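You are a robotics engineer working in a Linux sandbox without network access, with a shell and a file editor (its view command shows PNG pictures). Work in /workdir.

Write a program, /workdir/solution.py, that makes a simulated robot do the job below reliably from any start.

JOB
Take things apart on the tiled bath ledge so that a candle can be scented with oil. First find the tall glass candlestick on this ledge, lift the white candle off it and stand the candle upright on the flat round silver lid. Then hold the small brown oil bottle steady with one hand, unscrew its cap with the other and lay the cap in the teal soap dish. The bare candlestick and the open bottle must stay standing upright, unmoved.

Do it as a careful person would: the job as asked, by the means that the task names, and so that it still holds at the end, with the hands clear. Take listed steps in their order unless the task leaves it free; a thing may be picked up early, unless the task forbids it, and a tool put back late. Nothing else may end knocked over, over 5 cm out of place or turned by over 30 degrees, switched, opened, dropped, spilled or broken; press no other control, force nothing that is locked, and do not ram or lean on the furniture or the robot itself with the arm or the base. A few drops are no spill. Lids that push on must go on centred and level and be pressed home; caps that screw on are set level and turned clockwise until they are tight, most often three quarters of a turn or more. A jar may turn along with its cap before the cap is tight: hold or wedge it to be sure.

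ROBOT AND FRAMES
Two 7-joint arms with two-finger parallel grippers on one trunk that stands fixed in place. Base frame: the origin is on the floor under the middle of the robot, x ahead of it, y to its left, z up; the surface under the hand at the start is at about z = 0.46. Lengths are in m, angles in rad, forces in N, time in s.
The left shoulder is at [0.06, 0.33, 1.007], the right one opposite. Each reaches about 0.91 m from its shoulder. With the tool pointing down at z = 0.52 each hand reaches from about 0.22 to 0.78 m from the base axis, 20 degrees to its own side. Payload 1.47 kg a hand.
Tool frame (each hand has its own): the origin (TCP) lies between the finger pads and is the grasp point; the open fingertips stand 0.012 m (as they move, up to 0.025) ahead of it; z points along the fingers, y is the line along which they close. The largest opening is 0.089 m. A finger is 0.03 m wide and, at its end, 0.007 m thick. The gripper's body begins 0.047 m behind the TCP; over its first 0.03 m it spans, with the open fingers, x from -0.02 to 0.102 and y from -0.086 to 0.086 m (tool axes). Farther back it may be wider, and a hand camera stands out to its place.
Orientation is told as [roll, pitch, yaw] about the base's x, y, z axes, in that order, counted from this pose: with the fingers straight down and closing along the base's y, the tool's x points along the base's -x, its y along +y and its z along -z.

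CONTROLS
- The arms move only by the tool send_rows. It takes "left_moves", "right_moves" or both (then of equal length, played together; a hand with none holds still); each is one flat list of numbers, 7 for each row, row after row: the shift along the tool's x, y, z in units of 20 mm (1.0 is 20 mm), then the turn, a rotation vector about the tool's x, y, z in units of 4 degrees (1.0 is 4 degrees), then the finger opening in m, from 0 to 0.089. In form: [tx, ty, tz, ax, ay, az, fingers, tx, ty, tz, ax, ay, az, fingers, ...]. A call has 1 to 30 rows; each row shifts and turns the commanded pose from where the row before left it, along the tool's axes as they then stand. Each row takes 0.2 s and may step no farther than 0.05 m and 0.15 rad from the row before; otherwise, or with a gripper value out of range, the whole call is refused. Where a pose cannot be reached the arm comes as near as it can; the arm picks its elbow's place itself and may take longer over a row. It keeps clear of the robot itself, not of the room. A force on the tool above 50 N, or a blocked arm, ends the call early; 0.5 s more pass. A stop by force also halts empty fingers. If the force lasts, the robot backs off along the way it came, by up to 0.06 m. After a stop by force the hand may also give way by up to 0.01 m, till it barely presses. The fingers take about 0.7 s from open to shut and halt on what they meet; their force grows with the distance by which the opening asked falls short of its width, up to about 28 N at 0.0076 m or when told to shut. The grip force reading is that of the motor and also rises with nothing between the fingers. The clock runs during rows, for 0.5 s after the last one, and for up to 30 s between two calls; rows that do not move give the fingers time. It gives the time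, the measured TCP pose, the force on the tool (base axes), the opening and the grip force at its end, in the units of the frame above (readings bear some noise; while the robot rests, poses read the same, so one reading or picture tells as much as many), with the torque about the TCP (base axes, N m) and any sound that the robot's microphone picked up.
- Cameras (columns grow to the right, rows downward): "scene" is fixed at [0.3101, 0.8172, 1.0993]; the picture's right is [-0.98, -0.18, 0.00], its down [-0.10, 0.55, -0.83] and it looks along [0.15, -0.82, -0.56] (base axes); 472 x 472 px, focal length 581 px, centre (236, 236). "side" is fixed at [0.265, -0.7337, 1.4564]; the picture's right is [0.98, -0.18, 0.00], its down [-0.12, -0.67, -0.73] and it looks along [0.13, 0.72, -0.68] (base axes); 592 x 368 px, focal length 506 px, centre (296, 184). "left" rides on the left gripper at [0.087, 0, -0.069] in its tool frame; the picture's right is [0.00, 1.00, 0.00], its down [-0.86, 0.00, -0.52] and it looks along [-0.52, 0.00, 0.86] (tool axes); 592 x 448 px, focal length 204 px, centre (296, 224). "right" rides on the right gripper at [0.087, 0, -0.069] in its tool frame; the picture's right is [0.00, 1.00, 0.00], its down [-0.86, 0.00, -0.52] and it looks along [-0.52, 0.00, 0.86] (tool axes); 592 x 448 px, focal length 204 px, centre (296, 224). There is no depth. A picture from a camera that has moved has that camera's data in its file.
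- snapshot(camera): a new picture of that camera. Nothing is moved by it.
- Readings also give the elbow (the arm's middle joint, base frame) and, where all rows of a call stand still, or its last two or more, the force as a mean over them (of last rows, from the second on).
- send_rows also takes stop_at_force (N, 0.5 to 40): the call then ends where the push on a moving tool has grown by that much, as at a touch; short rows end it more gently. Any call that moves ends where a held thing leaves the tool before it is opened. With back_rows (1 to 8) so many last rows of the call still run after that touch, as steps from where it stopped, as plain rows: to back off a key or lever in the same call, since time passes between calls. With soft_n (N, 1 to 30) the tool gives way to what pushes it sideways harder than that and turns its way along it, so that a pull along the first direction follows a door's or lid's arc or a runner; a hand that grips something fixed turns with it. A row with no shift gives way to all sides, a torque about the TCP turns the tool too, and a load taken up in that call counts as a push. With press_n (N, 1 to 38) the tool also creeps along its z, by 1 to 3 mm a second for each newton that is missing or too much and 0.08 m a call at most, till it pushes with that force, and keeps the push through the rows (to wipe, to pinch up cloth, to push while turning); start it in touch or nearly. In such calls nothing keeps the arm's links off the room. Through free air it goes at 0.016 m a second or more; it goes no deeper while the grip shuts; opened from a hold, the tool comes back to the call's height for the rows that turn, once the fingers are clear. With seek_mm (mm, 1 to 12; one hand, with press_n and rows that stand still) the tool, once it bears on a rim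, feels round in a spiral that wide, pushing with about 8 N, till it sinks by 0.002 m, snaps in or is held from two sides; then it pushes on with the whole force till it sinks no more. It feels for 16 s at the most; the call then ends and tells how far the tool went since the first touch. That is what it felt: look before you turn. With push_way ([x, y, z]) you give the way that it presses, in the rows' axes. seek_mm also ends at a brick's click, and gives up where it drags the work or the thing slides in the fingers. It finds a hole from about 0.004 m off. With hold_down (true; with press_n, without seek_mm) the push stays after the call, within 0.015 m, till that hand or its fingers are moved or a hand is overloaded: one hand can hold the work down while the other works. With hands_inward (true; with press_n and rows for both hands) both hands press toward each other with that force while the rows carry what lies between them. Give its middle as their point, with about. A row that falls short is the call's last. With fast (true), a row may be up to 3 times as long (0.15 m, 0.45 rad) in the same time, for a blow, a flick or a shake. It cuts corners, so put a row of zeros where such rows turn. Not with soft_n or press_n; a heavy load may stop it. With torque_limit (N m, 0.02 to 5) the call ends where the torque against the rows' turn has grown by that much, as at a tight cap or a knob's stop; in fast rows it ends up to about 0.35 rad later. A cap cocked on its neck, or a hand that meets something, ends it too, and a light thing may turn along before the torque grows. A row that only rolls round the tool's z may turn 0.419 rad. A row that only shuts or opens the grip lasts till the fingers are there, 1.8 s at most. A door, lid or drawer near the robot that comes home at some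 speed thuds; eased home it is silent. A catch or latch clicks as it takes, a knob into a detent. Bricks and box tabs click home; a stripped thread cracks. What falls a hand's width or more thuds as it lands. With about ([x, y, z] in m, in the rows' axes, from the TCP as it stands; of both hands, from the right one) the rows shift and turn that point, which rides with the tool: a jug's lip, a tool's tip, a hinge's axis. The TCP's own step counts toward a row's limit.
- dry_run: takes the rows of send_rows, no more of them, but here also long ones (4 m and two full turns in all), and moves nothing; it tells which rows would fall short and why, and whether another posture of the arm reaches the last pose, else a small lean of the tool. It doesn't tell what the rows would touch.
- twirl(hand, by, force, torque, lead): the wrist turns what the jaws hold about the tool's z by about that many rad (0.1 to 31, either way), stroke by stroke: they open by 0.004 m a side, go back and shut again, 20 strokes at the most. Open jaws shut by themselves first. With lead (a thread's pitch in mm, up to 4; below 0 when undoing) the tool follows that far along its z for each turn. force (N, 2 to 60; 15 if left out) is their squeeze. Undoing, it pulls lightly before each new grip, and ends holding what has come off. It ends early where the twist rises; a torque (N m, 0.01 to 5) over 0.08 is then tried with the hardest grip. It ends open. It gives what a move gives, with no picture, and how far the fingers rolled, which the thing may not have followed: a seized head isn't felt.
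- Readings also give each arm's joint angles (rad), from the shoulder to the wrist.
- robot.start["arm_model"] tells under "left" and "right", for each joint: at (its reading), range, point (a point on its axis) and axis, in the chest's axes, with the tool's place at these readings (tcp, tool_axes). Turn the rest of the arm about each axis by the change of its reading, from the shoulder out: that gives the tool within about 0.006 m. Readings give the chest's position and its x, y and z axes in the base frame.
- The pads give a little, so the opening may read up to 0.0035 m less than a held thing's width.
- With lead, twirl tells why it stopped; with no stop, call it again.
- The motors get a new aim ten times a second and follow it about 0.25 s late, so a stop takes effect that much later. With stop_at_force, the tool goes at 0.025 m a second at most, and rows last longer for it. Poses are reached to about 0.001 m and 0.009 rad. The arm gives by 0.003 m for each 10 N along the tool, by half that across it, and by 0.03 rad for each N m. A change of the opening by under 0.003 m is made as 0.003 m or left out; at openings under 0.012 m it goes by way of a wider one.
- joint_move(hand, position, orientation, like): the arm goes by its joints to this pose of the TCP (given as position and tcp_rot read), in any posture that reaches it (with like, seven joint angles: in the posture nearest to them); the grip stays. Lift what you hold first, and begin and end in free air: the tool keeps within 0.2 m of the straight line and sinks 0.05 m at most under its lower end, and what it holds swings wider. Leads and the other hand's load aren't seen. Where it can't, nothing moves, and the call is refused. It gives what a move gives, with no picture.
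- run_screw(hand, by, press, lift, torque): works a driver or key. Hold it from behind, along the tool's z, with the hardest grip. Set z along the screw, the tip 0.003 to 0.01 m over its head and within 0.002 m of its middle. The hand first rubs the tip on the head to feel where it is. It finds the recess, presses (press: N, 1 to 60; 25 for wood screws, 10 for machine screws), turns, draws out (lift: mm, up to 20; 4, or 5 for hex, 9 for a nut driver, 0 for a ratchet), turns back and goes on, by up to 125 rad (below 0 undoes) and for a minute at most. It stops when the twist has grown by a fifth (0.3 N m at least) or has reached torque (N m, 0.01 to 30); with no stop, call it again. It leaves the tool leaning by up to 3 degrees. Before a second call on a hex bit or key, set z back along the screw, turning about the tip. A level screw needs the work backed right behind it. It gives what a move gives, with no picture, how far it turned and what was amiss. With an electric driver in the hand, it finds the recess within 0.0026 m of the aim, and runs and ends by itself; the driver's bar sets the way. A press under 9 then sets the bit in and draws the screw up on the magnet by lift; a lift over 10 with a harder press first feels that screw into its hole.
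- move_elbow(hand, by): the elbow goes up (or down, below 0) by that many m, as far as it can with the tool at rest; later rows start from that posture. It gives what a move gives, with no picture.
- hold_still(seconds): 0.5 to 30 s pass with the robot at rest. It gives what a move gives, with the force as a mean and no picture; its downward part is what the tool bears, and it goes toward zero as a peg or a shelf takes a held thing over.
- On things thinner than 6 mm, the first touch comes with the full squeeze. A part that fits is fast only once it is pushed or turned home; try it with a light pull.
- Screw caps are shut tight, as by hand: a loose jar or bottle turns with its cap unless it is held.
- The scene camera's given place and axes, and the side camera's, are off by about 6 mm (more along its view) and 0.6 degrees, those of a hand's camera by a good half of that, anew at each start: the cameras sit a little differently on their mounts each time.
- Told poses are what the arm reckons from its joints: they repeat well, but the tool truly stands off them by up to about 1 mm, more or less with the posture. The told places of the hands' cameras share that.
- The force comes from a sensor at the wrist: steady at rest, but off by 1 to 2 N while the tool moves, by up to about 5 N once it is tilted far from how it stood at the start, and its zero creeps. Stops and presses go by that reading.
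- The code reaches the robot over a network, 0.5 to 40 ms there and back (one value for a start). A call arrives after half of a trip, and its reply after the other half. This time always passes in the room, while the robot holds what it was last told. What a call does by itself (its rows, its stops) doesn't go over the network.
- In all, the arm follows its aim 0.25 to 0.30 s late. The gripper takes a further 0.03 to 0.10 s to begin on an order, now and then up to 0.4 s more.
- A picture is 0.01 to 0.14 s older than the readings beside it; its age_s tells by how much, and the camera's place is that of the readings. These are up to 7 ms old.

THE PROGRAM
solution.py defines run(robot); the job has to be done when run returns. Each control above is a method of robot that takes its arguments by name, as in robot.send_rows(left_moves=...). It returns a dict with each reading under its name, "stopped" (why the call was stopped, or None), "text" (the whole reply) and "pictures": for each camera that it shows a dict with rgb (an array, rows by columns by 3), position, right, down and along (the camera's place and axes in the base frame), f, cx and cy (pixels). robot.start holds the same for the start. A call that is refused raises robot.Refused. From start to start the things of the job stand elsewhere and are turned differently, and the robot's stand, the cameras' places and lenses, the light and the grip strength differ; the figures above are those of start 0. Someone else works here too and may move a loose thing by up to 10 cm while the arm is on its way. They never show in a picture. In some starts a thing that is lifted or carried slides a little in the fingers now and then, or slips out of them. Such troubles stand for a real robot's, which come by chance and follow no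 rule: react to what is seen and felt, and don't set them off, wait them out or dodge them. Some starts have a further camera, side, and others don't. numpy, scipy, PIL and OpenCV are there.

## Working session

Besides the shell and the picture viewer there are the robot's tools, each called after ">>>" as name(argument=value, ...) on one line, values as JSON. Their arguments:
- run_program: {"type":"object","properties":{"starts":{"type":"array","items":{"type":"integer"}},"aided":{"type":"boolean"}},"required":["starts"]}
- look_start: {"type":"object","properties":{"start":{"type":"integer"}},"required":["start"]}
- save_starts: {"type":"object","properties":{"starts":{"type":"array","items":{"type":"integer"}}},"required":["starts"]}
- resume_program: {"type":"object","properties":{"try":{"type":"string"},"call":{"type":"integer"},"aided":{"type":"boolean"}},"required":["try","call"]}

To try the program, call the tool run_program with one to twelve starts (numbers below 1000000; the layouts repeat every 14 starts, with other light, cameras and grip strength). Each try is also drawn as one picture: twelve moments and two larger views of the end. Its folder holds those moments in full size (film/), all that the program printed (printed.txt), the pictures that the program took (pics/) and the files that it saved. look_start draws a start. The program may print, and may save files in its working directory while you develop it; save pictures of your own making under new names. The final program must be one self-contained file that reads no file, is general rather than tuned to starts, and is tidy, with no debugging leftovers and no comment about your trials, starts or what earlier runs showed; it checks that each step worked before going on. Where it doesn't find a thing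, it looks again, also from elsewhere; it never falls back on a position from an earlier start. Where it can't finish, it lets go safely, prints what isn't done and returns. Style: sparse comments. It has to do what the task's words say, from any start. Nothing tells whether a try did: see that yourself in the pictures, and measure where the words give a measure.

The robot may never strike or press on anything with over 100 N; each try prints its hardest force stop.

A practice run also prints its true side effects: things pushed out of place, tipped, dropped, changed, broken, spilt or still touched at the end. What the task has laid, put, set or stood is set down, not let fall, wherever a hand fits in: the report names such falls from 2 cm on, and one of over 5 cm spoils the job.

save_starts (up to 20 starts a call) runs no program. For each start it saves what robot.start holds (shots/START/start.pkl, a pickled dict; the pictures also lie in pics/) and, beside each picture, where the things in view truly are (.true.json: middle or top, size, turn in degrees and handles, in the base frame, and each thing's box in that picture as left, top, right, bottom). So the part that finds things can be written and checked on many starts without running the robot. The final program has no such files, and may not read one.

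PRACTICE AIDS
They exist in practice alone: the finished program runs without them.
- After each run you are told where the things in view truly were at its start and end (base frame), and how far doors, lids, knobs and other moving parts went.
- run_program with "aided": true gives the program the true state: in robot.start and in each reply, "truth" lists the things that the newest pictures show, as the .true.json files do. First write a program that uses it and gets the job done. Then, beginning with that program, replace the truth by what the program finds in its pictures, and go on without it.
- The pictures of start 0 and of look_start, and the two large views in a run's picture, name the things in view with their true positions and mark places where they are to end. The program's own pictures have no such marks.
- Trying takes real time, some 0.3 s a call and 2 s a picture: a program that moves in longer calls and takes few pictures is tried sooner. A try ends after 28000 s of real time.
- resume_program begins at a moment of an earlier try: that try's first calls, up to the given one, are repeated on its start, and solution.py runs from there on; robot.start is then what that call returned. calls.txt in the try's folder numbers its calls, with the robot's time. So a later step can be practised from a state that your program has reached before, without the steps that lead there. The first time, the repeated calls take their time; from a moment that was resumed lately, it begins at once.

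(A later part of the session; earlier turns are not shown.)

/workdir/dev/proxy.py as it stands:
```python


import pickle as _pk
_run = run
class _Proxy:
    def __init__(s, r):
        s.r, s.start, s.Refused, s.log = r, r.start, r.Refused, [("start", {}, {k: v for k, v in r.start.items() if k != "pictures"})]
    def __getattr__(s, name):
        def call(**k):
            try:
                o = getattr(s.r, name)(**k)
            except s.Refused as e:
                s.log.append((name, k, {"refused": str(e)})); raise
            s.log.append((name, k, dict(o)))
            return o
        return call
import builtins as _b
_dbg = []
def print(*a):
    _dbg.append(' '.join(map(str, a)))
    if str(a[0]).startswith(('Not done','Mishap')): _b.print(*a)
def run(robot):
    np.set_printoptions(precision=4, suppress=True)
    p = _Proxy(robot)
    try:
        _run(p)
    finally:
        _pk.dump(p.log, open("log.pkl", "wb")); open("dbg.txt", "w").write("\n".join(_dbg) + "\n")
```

```bash
cd /workdir && ls && wc -l src/*.py && cat mk.sh && cat src/a_head.py src/b_see.py
```

```text
a.png
b.png
cal.py
dev
e1.py
e2.py
e3.py
kin.py
lib.py
m_left.png
m_right.png
m_scene.png
mk.sh
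o.png
pics
runs
shots
show.py
solution.py
src
src_v1
start0
t1.py
t2.py
t3.py
t4.py
t5.py
t6.py
t7.py
t8.py
t_hands.py
t_lib.py
t_plan.py
t_see.py
truth_tab.py
   94 src/a_head.py
  308 src/b_see.py
  120 src/c_move.py
  187 src/d_plan.py
  370 src/e_job.py
 1079 total
#!/bin/sh
cd /workdir
if [ "$1" = final ]; then cat src/*.py | grep -v '# dev$' > solution.py
else cat src/*.py dev/proxy.py > solution.py; [ -n "$1" ] && cat dev/$1.py >> solution.py; fi
python3 -c "import ast;ast.parse(open('solution.py').read())"; awk 'length>120{print "long",NR}' solution.py; wc -l solution.py
"""Stand the candle on the silver lid, unscrew the oil bottle and lay its cap in the soap dish.

The left hand looks, carries and unscrews; the right hand holds the bottle.
"""
from contextlib import suppress
from functools import lru_cache
from itertools import combinations, product
from typing import NamedTuple

import cv2
import numpy as np
from scipy.optimize import least_squares
from scipy.signal import fftconvolve
from scipy.spatial.transform import Rotation

LEDGE = 0.46
VANITY_TOP, VANITY_SLAB, VANITY_INSET = 0.80, 0.025, 0.012
STICK_TOP, STICK_R = LEDGE + 0.175, 0.043
CANDLE_R, CANDLE_H = 0.0273, 0.060
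LID_TOP, LID_R = LEDGE + 0.012, 0.05
BOTTLE_R = 0.016
CAP_TOP, CAP_R, CAP_H, THREAD_LEAD = LEDGE + 0.083, 0.012, 0.018, 0.003
DISH_FLOOR, DISH_RIM, DISH_HALF = LEDGE + 0.008, LEDGE + 0.024, (0.0625, 0.045)
JAR_TOP, JAR_R, WAX_TOP, WAX_R = LEDGE + 0.08, 0.05, LEDGE + 0.06, 0.041
WORK_AREA = (0.30, 0.95, -0.32, 0.58)
OPEN = 0.089
UP = np.array([0.0, 0.0, 1.0])
HOME = np.diag([-1.0, 1.0, -1.0])


class Trouble(Exception):
    """A step did not work."""


def norm(v):
    return np.linalg.norm(v, axis=-1)


def apart(a, b):
    return norm(np.asarray(a)[..., :2] - np.asarray(b)[..., :2])


def at_height(p, z):
    return np.array([p[0], p[1], z])


def heading(azimuth):
    return np.array([np.cos(np.radians(azimuth)), np.sin(np.radians(azimuth)), 0.0])


def aim(azimuth, dip):
    """Tool axes that point `dip` degrees below level, jaws level, camera on the upper side."""
    c, s = np.cos(np.radians(dip)), np.sin(np.radians(dip))
    x, z = s * heading(azimuth) + c * UP, c * heading(azimuth) - s * UP
    return np.stack([x, np.cross(z, x), z], axis=1)


def hand_boxes(width):
    """The hand's parts as boxes in tool axes: x, y and z, each from and to."""
    widths = [0, 0.034, 0.07, OPEN]
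    tip = np.interp(width, widths, [0.025, 0.025, 0.019, 0.012])
    ky = np.interp(width, widths, [0.055, 0.069, 0.082, 0.087])
    kz = np.interp(width, widths, [-0.044, -0.048, -0.060, -0.070])
    y = width / 2
    finger = [(-0.016, 0.016, y, y + 0.008, tip - 0.04, tip),
              (-0.015, 0.015, y, y + 0.017, tip - 0.055, tip - 0.008),
              (-0.008, 0.008, y + 0.01, ky, kz - 0.012, kz + 0.01),
              (-0.008, 0.008, y + 0.01, (ky + y + 0.02) / 2, kz, kz + 0.025)]
    other_finger = [(x0, x1, -y1, -y0, z0, z1) for x0, x1, y0, y1, z0, z1 in finger]
    body = [(-0.022, 0.030, -0.051, 0.051, -0.090, -0.047),
            (-0.035, 0.037, -0.047, 0.047, -0.155, -0.090),
            (-0.056, -0.033, -0.018, 0.018, -0.120, -0.083),
            (-0.035, 0.035, -0.035, 0.045, -0.290, -0.155)]
    camera = [(0.030, 0.080, -0.008, 0.008, -0.125, -0.085), (0.076, 0.108, -0.014, 0.014, -0.102, -0.068)]
    return np.reshape(finger + other_finger + body + camera, (-1, 3, 2))


def box_points(box, step=0.012):
    spans = [np.linspace(a, b, int(np.ceil((b - a) / step)) + 1) for a, b in box]
    points = np.stack(np.meshgrid(*spans), -1).reshape(-1, 3)
    return points[(points[..., None] == box).any((1, 2))]


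@lru_cache
def hand_points(width):
    return np.concatenate([box_points(box) for box in hand_boxes(width)])


def box_gap(*outside):
    """Distance to a box or cylinder, from how far points lie outside each of its faces."""
    d = np.stack(np.broadcast_arrays(*outside), -1)
    return norm(np.maximum(d, 0)) + np.minimum(d.max(-1), 0)


# ---------------------------------------------------------------- seeing

class View:
    """A hand camera's picture, with the hand and what it holds masked out."""

    def __init__(self, picture, width, mount, held=()):
        self.rgb = np.asarray(picture["rgb"], np.float32)
        self.f = picture["f"]
        self.centre = np.array([picture["cx"], picture["cy"]]) - 0.5
        self.told_place = np.array(picture["position"], float)
        self.told_axes = np.array([picture[k] for k in ("right", "down", "along")], float).T
        self.remount(mount)
        hand = np.zeros(self.rgb.shape[:2], np.uint8)
        lens_axes = np.array([[0, 1, 0], [-0.856, 0, -0.517], [-0.517, 0, 0.856]]).T
        for part in [box_points(box) for box in hand_boxes(width)[:9]] + list(held):
            d = (part - [0.087, 0, -0.069]) @ lens_axes
            d = d[d[:, 2] > 0.02]
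            cv2.fillConvexPoly(hand, cv2.convexHull((d[:, :2] / d[:, 2:] * self.f + self.centre).astype(np.int32)), 1)
        self.free = 1 - cv2.dilate(hand, np.ones((17, 17), np.uint8))

    def remount(self, mount):
        self.place = self.told_place + self.told_axes @ mount[:3]
        self.axes = self.told_axes @ Rotation.from_rotvec(mount[3:]).as_matrix()

    def pixels(self, points):
        d = (points - self.place) @ self.axes
        return d[..., :2] / np.maximum(d[..., 2:], 1e-3) * self.f + self.centre

    def on_level(self, pixels, z):
        rays = np.concatenate([(pixels - self.centre) / self.f, np.ones_like(pixels[..., :1])], -1) @ self.axes.T
        return self.place + rays * (z - self.place[2]) / rays[..., 2:]

    def sample(self, points):
        """Colours at a 2-d array of points, and which of them are in sight."""
        uv = np.clip(self.pixels(points), -9, 9999).astype(np.float32)
        return (cv2.remap(self.rgb, uv, None, cv2.INTER_LINEAR, borderMode=cv2.BORDER_REPLICATE),
                cv2.remap(self.free, uv, None, cv2.INTER_NEAREST) > 0)

    def pixel_size(self, point):
        return norm(point - self.place) / self.f


def level_grid(area, z, step):
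    x, y = np.meshgrid(np.arange(area[0], area[1], step), np.arange(area[2], area[3], step), indexing="ij")
    return np.stack([x, y, np.full_like(x, z)], -1)


def around(p, reach):
    return p[0] - reach, p[0] + reach, p[1] - reach, p[1] + reach


def blur(image, sigma):
    return cv2.GaussianBlur(image.astype(np.float32), (0, 0), sigma)


def tones(rgb):
    """Log brightness and warmth."""
    g = np.log(rgb + 12)
    return np.stack([g.mean(-1), 1.5 * (g[..., 0] - g[..., 2])], -1)


def match_tiles(a, b, half, reach):
    """Pairs of grid places where two flattened pictures show the same patch of tile."""
    (texture_a, tile_a), (texture_b, tile_b) = a, b
    edge = half + reach
    for i, j in product(*(range(edge, n - edge - 1, 12) for n in texture_a.shape)):
        if not (tile_a[i, j] and tile_b[i, j]):
            continue
        c = cv2.matchTemplate(texture_b[i - edge:i + edge + 1, j - edge:j + edge + 1],
                              texture_a[i - half:i + half + 1, j - half:j + half + 1], cv2.TM_CCOEFF_NORMED)
        p, q = np.unravel_index(c.argmax(), c.shape)
        if c[p, q] < 0.55 or min(p, q) == 0 or max(p, q) == 2 * reach:
            continue
        c = c[p - 1:p + 2, q - 1:q + 2]
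        slope = np.array([c[2, 1] - c[0, 1], c[1, 2] - c[1, 0]]) / 2
        twist = (c[2, 2] + c[0, 0] - c[2, 0] - c[0, 2]) / 4
        bend = -np.array([[c[2, 1] + c[0, 1] - 2 * c[1, 1], twist], [twist, c[1, 2] + c[1, 0] - 2 * c[1, 1]]])
        if np.linalg.eigvalsh(bend)[0] > 0.015:
            yield (i, j), np.array([i + p - reach, j + q - reach]) + np.linalg.solve(bend, slope)


def calibrate(views):
    """How the camera sits on its mount: the shift and turn that make the tiles agree between views."""
    step, half = 0.002, 12
    grid = level_grid(WORK_AREA, LEDGE, step)
    flat = []
    for view in views:
        rgb, seen = view.sample(grid)
        grey = tones(rgb)[..., 0]
        tile = seen & (rgb[..., 0] > rgb[..., 1]) & (rgb[..., 2] < 0.84 * rgb[..., 0])
        flat.append((blur(grey, 1.2) - blur(grey, 5), cv2.blur(tile.astype(np.float32), (2 * half + 7,) * 2) > 0.97))
    pairs = []
    for i, j in combinations(range(len(views)), 2):
        found = np.array(list(match_tiles(flat[i], flat[j], half, 13)))
        if len(found):
            points = grid[0, 0] + np.pad(found * step, ((0, 0), (0, 0), (0, 1)))
            pairs.append((views[i], views[i].pixels(points[:, 0]), views[j], views[j].pixels(points[:, 1])))
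    mount, spread = np.zeros(6), np.array([0.004] * 3 + [0.007] * 3)

    def misfit(m, scale):
        for view in views:
            view.remount(m)
        gaps = np.concatenate([a.on_level(ua, LEDGE) - b.on_level(ub, LEDGE) for a, ua, b, ub in pairs])
        gaps = gaps[:, :2].ravel() / scale
        return np.concatenate([np.sign(gaps) * np.sqrt(np.log1p(gaps ** 2)), 2 * m / spread])

    if sum(len(p[1]) for p in pairs) >= 40:
        for scale in (0.004, 0.0012):
            mount = least_squares(misfit, mount, x_scale=spread, args=(scale,)).x
    for view in views:
        view.remount(mount)
    return mount


def rim_scores(view, grid, radius, step):
    """For each grid place, how well the picture shows a level circle about it (nan where hidden)."""
    rgb, seen = view.sample(grid)
    sigma = max(1.0, 0.6 * view.pixel_size(grid.mean((0, 1))) / step)
    gx, gy = np.gradient(blur(tones(rgb), sigma), axis=(0, 1))
    edge = ((gx + 1j * gy) ** 2).sum(-1)
    edge = seen * edge / (np.abs(edge) + (0.035 / sigma) ** 2)
    n = int(radius / step) + 4
    offset = np.add.outer(np.arange(-n, n + 1), 1j * np.arange(-n, n + 1))
    ring = np.exp(-0.5 * (np.abs(offset) - radius / step) ** 2)
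    ring /= ring.sum()
    share = fftconvolve(seen.astype(float), ring, "same")
    score = fftconvolve(edge, ring * np.exp(-2j * np.angle(offset)), "same").real
    return np.where(share > 0.7, score / np.maximum(share, 0.7), np.nan)


def fit_rim(view, centre, radius):
    """Centre of the level circle near `centre`, and the share of its rim that shows as an edge."""
    angles = np.linspace(0, 360, 60, endpoint=False)
    rays = np.array([heading(a) for a in angles])
    pixel = view.pixel_size(centre)
    band = max(0.0025, 1.8 * pixel)
    radii = radius + np.linspace(-1.5, 1.5, 37) * band
    share = 0.0
    for _ in range(3):
        rgb, seen = view.sample(centre + rays[:, None] * radii[:, None])
        profile = cv2.GaussianBlur(tones(rgb), (0, 0), sigmaX=max(1.0, 8 * pixel / band), sigmaY=0.5)
        slope = norm(np.gradient(profile, radii, axis=1))[:, 5:-5] * pixel
        best = slope.argmax(1)
        sharp = seen[:, 18] & (best > 0) & (best < slope.shape[1] - 1) & (slope.max(1) > 0.02)
        if sharp.sum() < 18:
            return centre, 0.0
        points = (centre + rays * radii[5 + best][:, None])[sharp]
        slack = max(0.0004, 0.4 * pixel)
        fit = least_squares(lambda c: np.append(apart(points, c) - c[2], c[2] - radius),
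                            [centre[0], centre[1], radius], loss="cauchy", f_scale=slack).x
        centre = at_height(fit, centre[2])
        share = (np.abs(apart(points, fit) - fit[2]) < 2.5 * slack).sum() / max(seen[:, 18].sum(), 42)
        share *= abs(fit[2] - radius) < max(0.002, 0.07 * radius, pixel)
    return centre, share


def colour_at(view, centre, inner, outer):
    """Colours on a level ring or disc."""
    rays = np.array([heading(a) for a in range(0, 360, 15)])
    rgb, seen = view.sample(centre + rays[:, None] * np.linspace(inner, outer, 6)[:, None])
    return rgb[seen] if seen.any() else rgb.reshape(-1, 3)


def is_plain(view, centre, radius, darkest):
    """Whether a disc is of one smooth, nearly colourless tone."""
    rgb = colour_at(view, centre, 0.3 * radius, 0.8 * radius)
    middle = np.median(rgb, 0)
    return middle.max() > darkest and np.ptp(middle) < 0.33 * middle.max() and middle[0] > 0.8 * middle[1]


def looks_like_candle(view, centre):
    return is_plain(view, centre, CANDLE_R, 100)


def looks_like_lid(view, centre):
    return is_plain(view, centre, LID_R, 50)


def looks_like_cap(view, centre):
    body = colour_at(view, centre - UP * CAP_H / 2, 0.3 * CAP_R, CAP_R).sum(1)
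    ground = colour_at(view, centre - UP * CAP_H / 2, 2.0 * CAP_R, 3.5 * CAP_R).sum(1)
    return np.percentile(body, 25) < 0.62 * np.percentile(ground, 75)


def looks_like_jar(view, centre):
    red, _, blue = np.median(colour_at(view, centre, 0.25 * WAX_R, 0.8 * WAX_R), 0)
    return red > 130 and blue < 0.8 * red


def shows_open_bottle(view, top):
    shoulder = at_height(top, LEDGE + 0.05)
    body = colour_at(view, shoulder, 0, 0.7 * BOTTLE_R).sum(1)
    ground = colour_at(view, shoulder, 2 * BOTTLE_R, 3 * BOTTLE_R).sum(1)
    return np.median(body) < 0.7 * np.percentile(ground, 70)


def find_disc(views, z, radius, looks_right, near=None, within=None):
    """Middle of a round top face at height z that the views agree on, or None."""
    step, need = min(0.002, radius / 10), min(len(views), 2)
    grid = level_grid(WORK_AREA if near is None else around(near, within + radius + 0.01), z, step)
    scores = np.array([rim_scores(view, grid, radius, step) for view in views])
    count = np.isfinite(scores).sum(0)
    score = np.where(count >= need, np.nansum(scores, 0) / (count + 0.3), 0)
    if near is not None:
        score[apart(grid, near) > within] = 0
    for _ in range(6):
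        i, j = np.unravel_index(score.argmax(), score.shape)
        if score[i, j] < 0.25:
            break
        score[apart(grid, grid[i, j]) < 0.6 * radius] = 0
        able = [view for view, s in zip(views, scores[:, i, j]) if s > 0.25]
        fits = [(view,) + fit_rim(view, grid[i, j], radius) for view in able]
        fits = [(c, (share / view.pixel_size(c)) ** 2) for view, c, share in fits
                if share > 0.5 and looks_right(view, c)]
        if len(fits) >= max(need, 0.5 * count[i, j]):
            return np.average([c for c, _ in fits], axis=0, weights=[w for _, w in fits])
    return None


def teal(rgb):
    return (rgb[..., 0] < 0.62 * rgb[..., 1]) & (rgb[..., 2] > 0.75 * rgb[..., 1]) & (rgb[..., 1] > 30)


def outside_dish(offsets, azimuth):
    """How far places lie outside the dish's rounded outline."""
    lengthwise, crosswise = np.abs(offsets @ heading(azimuth)), np.abs(offsets @ heading(azimuth + 90))
    return box_gap(lengthwise - DISH_HALF[0] + 0.02, crosswise - DISH_HALF[1] + 0.02) - 0.02


def shows_dish(view, centre, azimuth):
    """Whether the part of the dish's outline that is in sight is filled with teal."""
    grid = level_grid(around(centre, 0.08), DISH_RIM - 0.005, 0.003)
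    rgb, seen = view.sample(grid)
    inside = seen & (outside_dish(grid - centre, azimuth) < 0)
    return teal(rgb)[inside].sum() > 0.75 * inside.sum()


def find_dish(views, near=None, within=None):
    """Middle of the teal dish's floor and the azimuth of its long side, or None."""
    step = 0.002
    grid = level_grid(WORK_AREA if near is None else around(near, within + 0.08), DISH_RIM - 0.005, step)
    samples = [view.sample(grid) for view in views]
    votes = sum(seen * (2.0 * teal(rgb) - 1) for rgb, seen in samples) / np.maximum(sum(s for _, s in samples), 1)
    offsets = level_grid((-0.08, 0.081, -0.08, 0.081), 0, step)
    found = []
    for azimuth in range(0, 180, 6):
        shape = outside_dish(offsets, azimuth) < 0
        score = blur(fftconvolve(votes, shape / shape.sum(), "same"), 1.5)
        found.append((score.max(), azimuth, grid[np.unravel_index(score.argmax(), score.shape)]))
    score, azimuth, centre = max(found, key=lambda f: f[0])
    if score < 0.4 or near is not None and apart(centre, near) > within:
        return None
    return at_height(centre, DISH_FLOOR), azimuth


def against_tiles(view, grid):
    """Brightness and warmth at the grid's places, counted from those of the tiles, and where they count."""
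    rgb, seen = view.sample(grid)
    tone, usable = tones(rgb), seen & (rgb[..., 0] > 0.7 * rgb[..., 1])
    if usable.any():
        tone -= np.median(tone[usable & (tone[..., 1] >= np.median(tone[usable, 1]))], 0)
    return tone[..., 0], tone[..., 1], usable


def find_loose_cap(views, near, within):
    """Middle of a small dark grey thing that lies on the tiles or in the dish, or None."""
    step = 0.001
    grid = level_grid(around(near, within + 0.03), LEDGE + CAP_H, step)
    distance = norm(level_grid((-0.027, 0.0275, -0.027, 0.0275), 0, step))
    core, ring = distance < 0.009, (distance > 0.02) & (distance < 0.027)
    scores = []
    for view in views:
        brightness, warmth, usable = against_tiles(view, grid)
        grey = usable & (brightness < -0.2) & (warmth < -0.25)
        scores.append(fftconvolve(grey, core / core.sum() - 2.5 * ring / ring.sum(), "same"))
    score = np.where(apart(grid, near) < within, blur(np.mean(scores, 0), 2), 0)
    print("loose", round(score.max(), 2), grid[np.unravel_index(score.argmax(), score.shape)])  # dev
    return grid[np.unravel_index(score.argmax(), score.shape)] if score.max() > 0.45 else None


def find_vanity(views):
    """Corner of the bright vanity top beside the ledge and the directions of its two edges, or None."""
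    step, length = 0.002, 70
    middle = np.array([0.58, -0.14, VANITY_TOP])
    square = level_grid(around((0, 0), 0.34), 0, step)

    def best_corner(azimuth):
        axes = np.array([heading(azimuth), heading(azimuth + 90), UP])
        grid = middle + square @ axes
        rises = []
        for view in views:
            rgb, seen = view.sample(grid)
            grey = blur(np.log(rgb.min(-1) + 12), 1.3)
            rises.append(np.where(seen, np.gradient(grey), np.nan))
        rises = np.array(rises)
        agreed = np.where(np.isfinite(rises).sum(0) >= 2, np.nan_to_num(rises, nan=9).min(0), 0)
        agreed = np.maximum(agreed, 0) / (np.abs(agreed) + 0.03)
        one = fftconvolve(agreed[0], np.ones((1, length)) / length)[:, length - 1:]
        other = fftconvolve(agreed[1], np.ones((length, 1)) / length)[length - 1:]
        score = np.sqrt(np.maximum(one * other, 0))
        i, j = np.unravel_index(score.argmax(), score.shape)
        return score[i, j], azimuth, grid[i, j], axes[:2]

    rough = max((best_corner(a) for a in range(-180, -88, 3)), key=lambda c: c[0])
    score, _, corner, edges = max((best_corner(rough[1] + a) for a in np.arange(-2, 2.1, 0.5)), key=lambda c: c[0])
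    return (corner, edges) if score > 0.25 else None
```

```bash
cd /workdir && cat src/c_move.py src/d_plan.py
```

```text
# ---------------------------------------------------------------- moving

class Pose(NamedTuple):
    position: np.ndarray
    azimuth: float
    dip: float

    @property
    def axes(self):
        return aim(self.azimuth, self.dip)

    def moved(self, by):
        return self._replace(position=self.position + by)

    def back(self, distance):
        return self.moved(-distance * self.axes[:, 2])

    def lifted(self, z):
        return self._replace(position=at_height(self.position, max(z, self.position[2])))

    def hand(self, opening):
        return self.position + hand_points(opening) @ self.axes.T


def pose(x, y, z, azimuth, dip):
    return Pose(np.array([x, y, z]), azimuth, dip)


def along(poses, stride, turn=6.5):
    """Evenly spaced poses on the straight lines from the first of `poses` through the others."""
    for a, b in zip(poses, poses[1:]):
        swing = np.hypot(b.azimuth - a.azimuth, b.dip - a.dip)
        n = int(np.ceil(max(norm(b.position - a.position) / stride, swing / turn, 1)))
        for share in np.arange(1, n + 1) / n:
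            yield Pose(*(p + share * (q - p) for p, q in zip(a, b)))


class Arm:
    def __init__(self, robot, side):
        self.robot, self.side = robot, side
        self.shoulder = np.add(robot.start["chest position"], robot.start["arm_model"][side]["point"][1])
        self.opening, self.shut, self.strained = OPEN, False, False
        self.read(robot.start)
        self.pose = Pose(self.position, np.degrees(robot.start[side + "_tcp_rot"][2]) - 180, 90)

    def read(self, reply):
        self.position = np.array(reply[self.side + "_position"])
        self.axes = Rotation.from_euler("xyz", reply[self.side + "_tcp_rot"]).as_matrix() @ HOME
        self.width = reply[self.side + "_gripper_width"]
        self.force = np.array(reply[self.side + "_force"])
        self.stopped = reply["stopped"]

    def rows(self, poses):
        """Rows from where the tool is or, if a grip may have drawn it aside, from where it was told to be."""
        position, axes = (self.pose.position, self.pose.axes) if self.strained else (self.position, self.axes)
        rows = []
        for p in poses:
            turn = Rotation.from_matrix(axes.T @ p.axes).as_rotvec(degrees=True)
            rows += [*axes.T @ (p.position - position) / 0.02, *turn / 4, 0 if self.shut else self.opening]
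            position, axes = p.position, p.axes
        return {self.side + "_moves": [float(v) for v in rows]}

    def spare_reach(self, p):
        """How much farther the elbow could stretch with the tool at pose p."""
        wrist = p.back(0.247).position - self.shoulder
        lengthwise = wrist @ p.axes[:, 2]
        return 0.649 - np.hypot(lengthwise, norm(wrist - lengthwise * p.axes[:, 2]) - 0.076)

    def can_follow(self, *poses):
        try:
            reply = self.robot.dry_run(**self.rows(along([self.pose, *poses], 0.2, 30)))
        except self.robot.Refused:
            return False
        return "fall short" not in reply["text"]

    def miss(self, p):
        return norm(p.position - self.position) + 0.1 * norm(p.axes - self.axes).max()

    def glide(self, *poses, stride=0.04, **options):
        """Follows the poses until a stop, and tells whether the last one was reached."""
        route = list(along([self.pose, *poses], stride))
        for first in range(0, len(route), 30):
            part = route[first:first + 30]
            self.read(self.robot.send_rows(**self.rows(part), **options))
            if self.stopped or self.miss(part[-1]) > 0.008:
                self.pose = min([self.pose] + part, key=self.miss)._replace(position=self.position)
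                self.strained = False
                return False
            self.pose, self.strained = part[-1], self.shut
        return True

    def move(self, *poses, **options):
        if not self.glide(*poses, **options):
            raise Trouble(f"the {self.side} hand did not get where it should: {self.stopped or 'out of reach'}")

    def swing(self, p, posture):
        angles = Rotation.from_matrix(p.axes @ HOME).as_euler("xyz")
        self.read(self.robot.joint_move(hand=self.side, position=p.position.tolist(),
                                        orientation=angles.tolist(), like=posture))
        if self.stopped or norm(self.position - p.position) > 0.01:
            raise Trouble(f"the {self.side} arm did not get into its working posture")
        self.pose = p

    def grip(self, shut=True):
        self.shut, self.strained = shut, True
        self.read(self.robot.send_rows(**self.rows([self.pose])))
        return self.width

    def release(self):
        self.grip(shut=False)

    def rest(self):
        self.read(self.robot.hold_still(seconds=0.5))
        return self.force

    def picture(self):
        self.rest()
        return self.robot.snapshot(camera=self.side)["pictures"][self.side]


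# ---------------------------------------------------------------- planning

CANDLE_GRIP, CANDLE_OPENING = 0.036, 0.076
BOTTLE_OPENING, CAP_OPENING, LOOSE_CAP_OPENING = 0.060, 0.036, 0.050
STANDOFF, HOVER = 0.11, 0.05
CANDLE_TRAVEL, CAP_TRAVEL, ABOVE_ALL = 0.72, 0.62, 0.84
RIGHT_READY = pose(0.55, -0.03, 1.0, 25, -10)
DISCS = {"candle": (CANDLE_R, looks_like_candle), "lid": (LID_R, looks_like_lid),
         "bottle": (CAP_R, looks_like_cap), "jar": (WAX_R, looks_like_jar)}


class Room:
    """Where the things were last seen: the middles of their tops, and the vanity's corner."""

    def __init__(self):
        self.stick = self.candle = self.lid = self.bottle = self.loose_cap = self.dish = self.jar = None
        self.dish_azimuth = self.vanity = None

    def find(self, name, views, within=None, z=None):
        """Notes where the views show a thing (`within` that far of its last place); tells whether they do."""
        near = getattr(self, name) if within else None
        if name == "dish":
            found, self.dish_azimuth = find_dish(views, near, within) or (None, self.dish_azimuth)
        else:
            found = find_disc(views, z or near[2], *DISCS[name], near, within)
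        print("find", name, len(views), near, found)  # dev
        if found is not None:
            setattr(self, name, found)
            if name == "candle" and found[2] > STICK_TOP:
                self.stick = found
        return found is not None

    def expect(self, name, views, within=0.012):
        if not self.find(name, views, within):
            raise Trouble(f"lost sight of the {name}")

    def candle_on_lid(self):
        return self.candle[2] < STICK_TOP and apart(self.candle, self.lid) < LID_R - CANDLE_R

    def cap_in_dish(self):
        return self.loose_cap is not None and outside_dish(self.loose_cap - self.dish, self.dish_azimuth) < -0.01

    def gap(self, points, but=()):
        """Least gap between these points and the things around them."""
        z = points[:, 2]
        corner, edges = self.vanity
        side, front = -edges @ (points - corner).T
        gaps = [box_gap(side, front, z - VANITY_TOP, VANITY_TOP - VANITY_SLAB - z),
                box_gap(side + VANITY_INSET, front + VANITY_INSET, z - VANITY_TOP)]
        cylinders = [("stick", STICK_R, LEDGE, LEDGE + 0.025), ("stick", 0.024, LEDGE, STICK_TOP),
                     ("stick", STICK_R, STICK_TOP - 0.025, STICK_TOP),
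                     ("candle", CANDLE_R, self.candle[2] - CANDLE_H, self.candle[2] + 0.007),
                     ("lid", LID_R, LEDGE, LID_TOP), ("bottle", BOTTLE_R, LEDGE, CAP_TOP),
                     ("dish", 0.06, LEDGE, DISH_RIM), ("jar", JAR_R, LEDGE, JAR_TOP + 0.02)]
        for name, radius, low, high in cylinders:
            if name not in but and getattr(self, name) is not None:
                gaps.append(box_gap(apart(points, getattr(self, name)) - radius, low - z, z - high))
        return min(gap.min() for gap in gaps)

    def merit(self, arm, poses, opening, but=()):
        """Above zero where the arm reaches the poses and touches nothing; more for more room."""
        spare = min(arm.spare_reach(p) for p in poses)
        if spare < 0.009:
            return -1.0
        gap = self.gap(np.concatenate([p.hand(opening) for p in poses]), but)
        return gap if gap <= 0 else min(gap, 0.025) + 0.2 * min(gap, 0.06) + 0.25 * min(spare, 0.04)


def best(options, feasible, what):
    """The best rated of (merit, bias, choice) options that is feasible."""
    ranked = sorted((o for o in options if o[0] > 0), key=lambda o: -o[0] - o[1])
    for merit, _, choice in ranked[:25]:
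        if feasible(choice):
            print("plan", what, round(merit, 4), choice)  # dev
            return choice
    raise Trouble(f"found no clear way to {what}")


def candle_grasp(top, azimuth, dip):
    return Pose(top + UP * (CANDLE_GRIP - CANDLE_H), azimuth, dip)


def bottle_grasp(top, azimuth):
    return Pose(at_height(top, LEDGE + 0.034), azimuth, 16).back(0.014)


def cap_grasp(top, azimuth, dip):
    return Pose(top + UP * (0.016 * abs(np.cos(np.radians(dip))) - 0.003), azimuth, dip).back(0.013)


def gap_to_boxes(points, boxes):
    return min(box_gap(*np.maximum(box[:, 0] - points, points - box[:, 1]).T).min() for box in boxes)


@lru_cache
def gap_between_hands(turn, dip):
    """Gap between the hand on the bottle and the hand on its cap, turned so far against it."""
    holding, turning = bottle_grasp(UP * CAP_TOP, 0), cap_grasp(UP * CAP_TOP, turn, dip)
    points = (turning.hand(CAP_OPENING) - holding.position) @ holding.axes
    return gap_to_boxes(points[points[:, 0] > 0.05], hand_boxes(2 * BOTTLE_R)[8:])


def ways_to_lid(room, left, dip):
    """Rated ways for the held candle: a far and a near pose that see the lid past it, and the pose on the lid."""
    for azimuth in range(-70, 31, 5):
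        p = candle_grasp(room.lid + UP * CANDLE_H, azimuth, dip)
        near = p.moved(HOVER * UP - np.interp(dip, [30, 50], [0.128, 0.086]) * heading(azimuth))
        far = near.moved(0.05 * UP - 0.04 * heading(azimuth))
        merit = room.merit(left, [far, near, p.moved(HOVER * UP), p, p.back(0.09)], CANDLE_OPENING, ("lid", "candle"))
        yield merit, -0.00005 * abs(azimuth + 20), (far, near, p)


def plan_lid(room, left, dip):
    options = ways_to_lid(room, left, dip)
    return best(options, lambda way: left.can_follow(way[1].lifted(CANDLE_TRAVEL), *way), "the lid")


def plan_candle(room, left):
    """A grasp of the candle with which it can also be stood on the lid."""
    touched = ("candle", "stick") if room.candle[2] > STICK_TOP else ("candle",)
    options = []
    for dip in range(30, 66, 5):
        at_lid, _, to_lid = max(ways_to_lid(room, left, dip), key=lambda o: o[0] + o[1])
        for azimuth in range(-110, 21, 5):
            p = candle_grasp(room.candle, azimuth, dip)
            way = [p.back(STANDOFF).lifted(VANITY_TOP), p.back(STANDOFF), p.back(0.05), p, p.moved(0.015 * UP)]
            here = room.merit(left, way, CANDLE_OPENING, touched)
            bias = 0.1 * (here + at_lid) - 0.0001 * abs(dip - 48) - 0.00004 * abs(azimuth + 40)
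            options.append((min(here, at_lid), bias, (way, to_lid)))

    def feasible(choice):
        way, to_lid = choice
        return left.can_follow(way[0].lifted(ABOVE_ALL), *way, way[-1].back(0.08).lifted(CANDLE_TRAVEL),
                               to_lid[1].lifted(CANDLE_TRAVEL), *to_lid)

    return best(options, feasible, "the candle")[0][-2]


def plan_bottle(room, left, right):
    """The right hand's azimuth, and the left hand's dip and the azimuths between which it turns the cap."""
    dips, options = (90, 100, 110), []
    turning = {(azimuth, dip): room.merit(left, [p, p.back(0.05)], CAP_OPENING, ("bottle",))
               for azimuth, dip in product(range(-70, 131, 5), dips) for p in [cap_grasp(room.bottle, azimuth, dip)]}
    for azimuth in range(-10, 61, 5):
        p = bottle_grasp(room.bottle, azimuth)
        way_in = [p] + [p.back(0.06).moved(h * UP) for h in np.arange(0, 0.2, 0.03)]
        holding = room.merit(right, way_in, BOTTLE_OPENING, ("bottle",))
        for dip, stroke, middle in product(dips, (60, 40, 30), range(-40, 51, 5)):
            turns = range(middle - stroke // 2, middle + stroke // 2 + 1, 5)
            between = min(gap_between_hands(turn, dip) for turn in turns)
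            merits = [holding, min(turning.get((azimuth + turn, dip), -1) for turn in turns), 4 * (between - 0.005)]
            bias = (0.1 * np.minimum(merits, 0.04).sum() + 0.0002 * stroke - 0.0003 * (dip - 90)
                    - 0.0002 * abs(azimuth - 25) - 0.00002 * abs(middle))
            options.append((min(*merits, 0.03), bias, (azimuth, dip, azimuth + turns[0], azimuth + turns[-1])))

    @lru_cache
    def can_hold(azimuth):
        p = bottle_grasp(room.bottle, azimuth)
        return right.can_follow(RIGHT_READY, p.back(0.06).lifted(0.76), p.back(0.06), p)

    def feasible(choice):
        azimuth, dip, first, last = choice
        p = cap_grasp(room.bottle, first, dip)
        return can_hold(azimuth) and left.can_follow(p.back(0.1), p, cap_grasp(room.bottle, last, dip))

    return best(options, feasible, "the bottle")


def plan_dish(room, left, right, held_dip):
    options = []
    for dip, azimuth in product({held_dip, 90, 75, 60}, range(-40, 141, 15)):
        p = cap_grasp(room.dish + UP * CAP_H, azimuth, dip)
        way = [p.lifted(CAP_TRAVEL), p.moved(HOVER * UP), p]
        points = (np.concatenate([q.hand(left.opening) for q in way]) - right.position) @ right.axes
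        merit = min(room.merit(left, way, left.opening, ("dish",)), gap_to_boxes(points, hand_boxes(OPEN)) - 0.01)
        bias = 0.1 * merit - 0.0004 * abs(dip - held_dip) - 0.00002 * abs(azimuth - left.pose.azimuth)
        options.append((min(merit, 0.025), bias, p))
    return best(options, lambda p: left.can_follow(left.pose.lifted(CAP_TRAVEL), p.lifted(CAP_TRAVEL), p), "the dish")


def plan_from_above(room, left, poses, opening, what):
    """The one of these poses that the hand comes down to with the most room."""
    options = [(room.merit(left, [p.moved(h * UP) for h in (0, 0.05, 0.1, 0.15)], opening),
                -0.00002 * abs(p.azimuth), p) for p in poses]
    return best(options, lambda p: left.can_follow(p.lifted(ABOVE_ALL), p), what)
```

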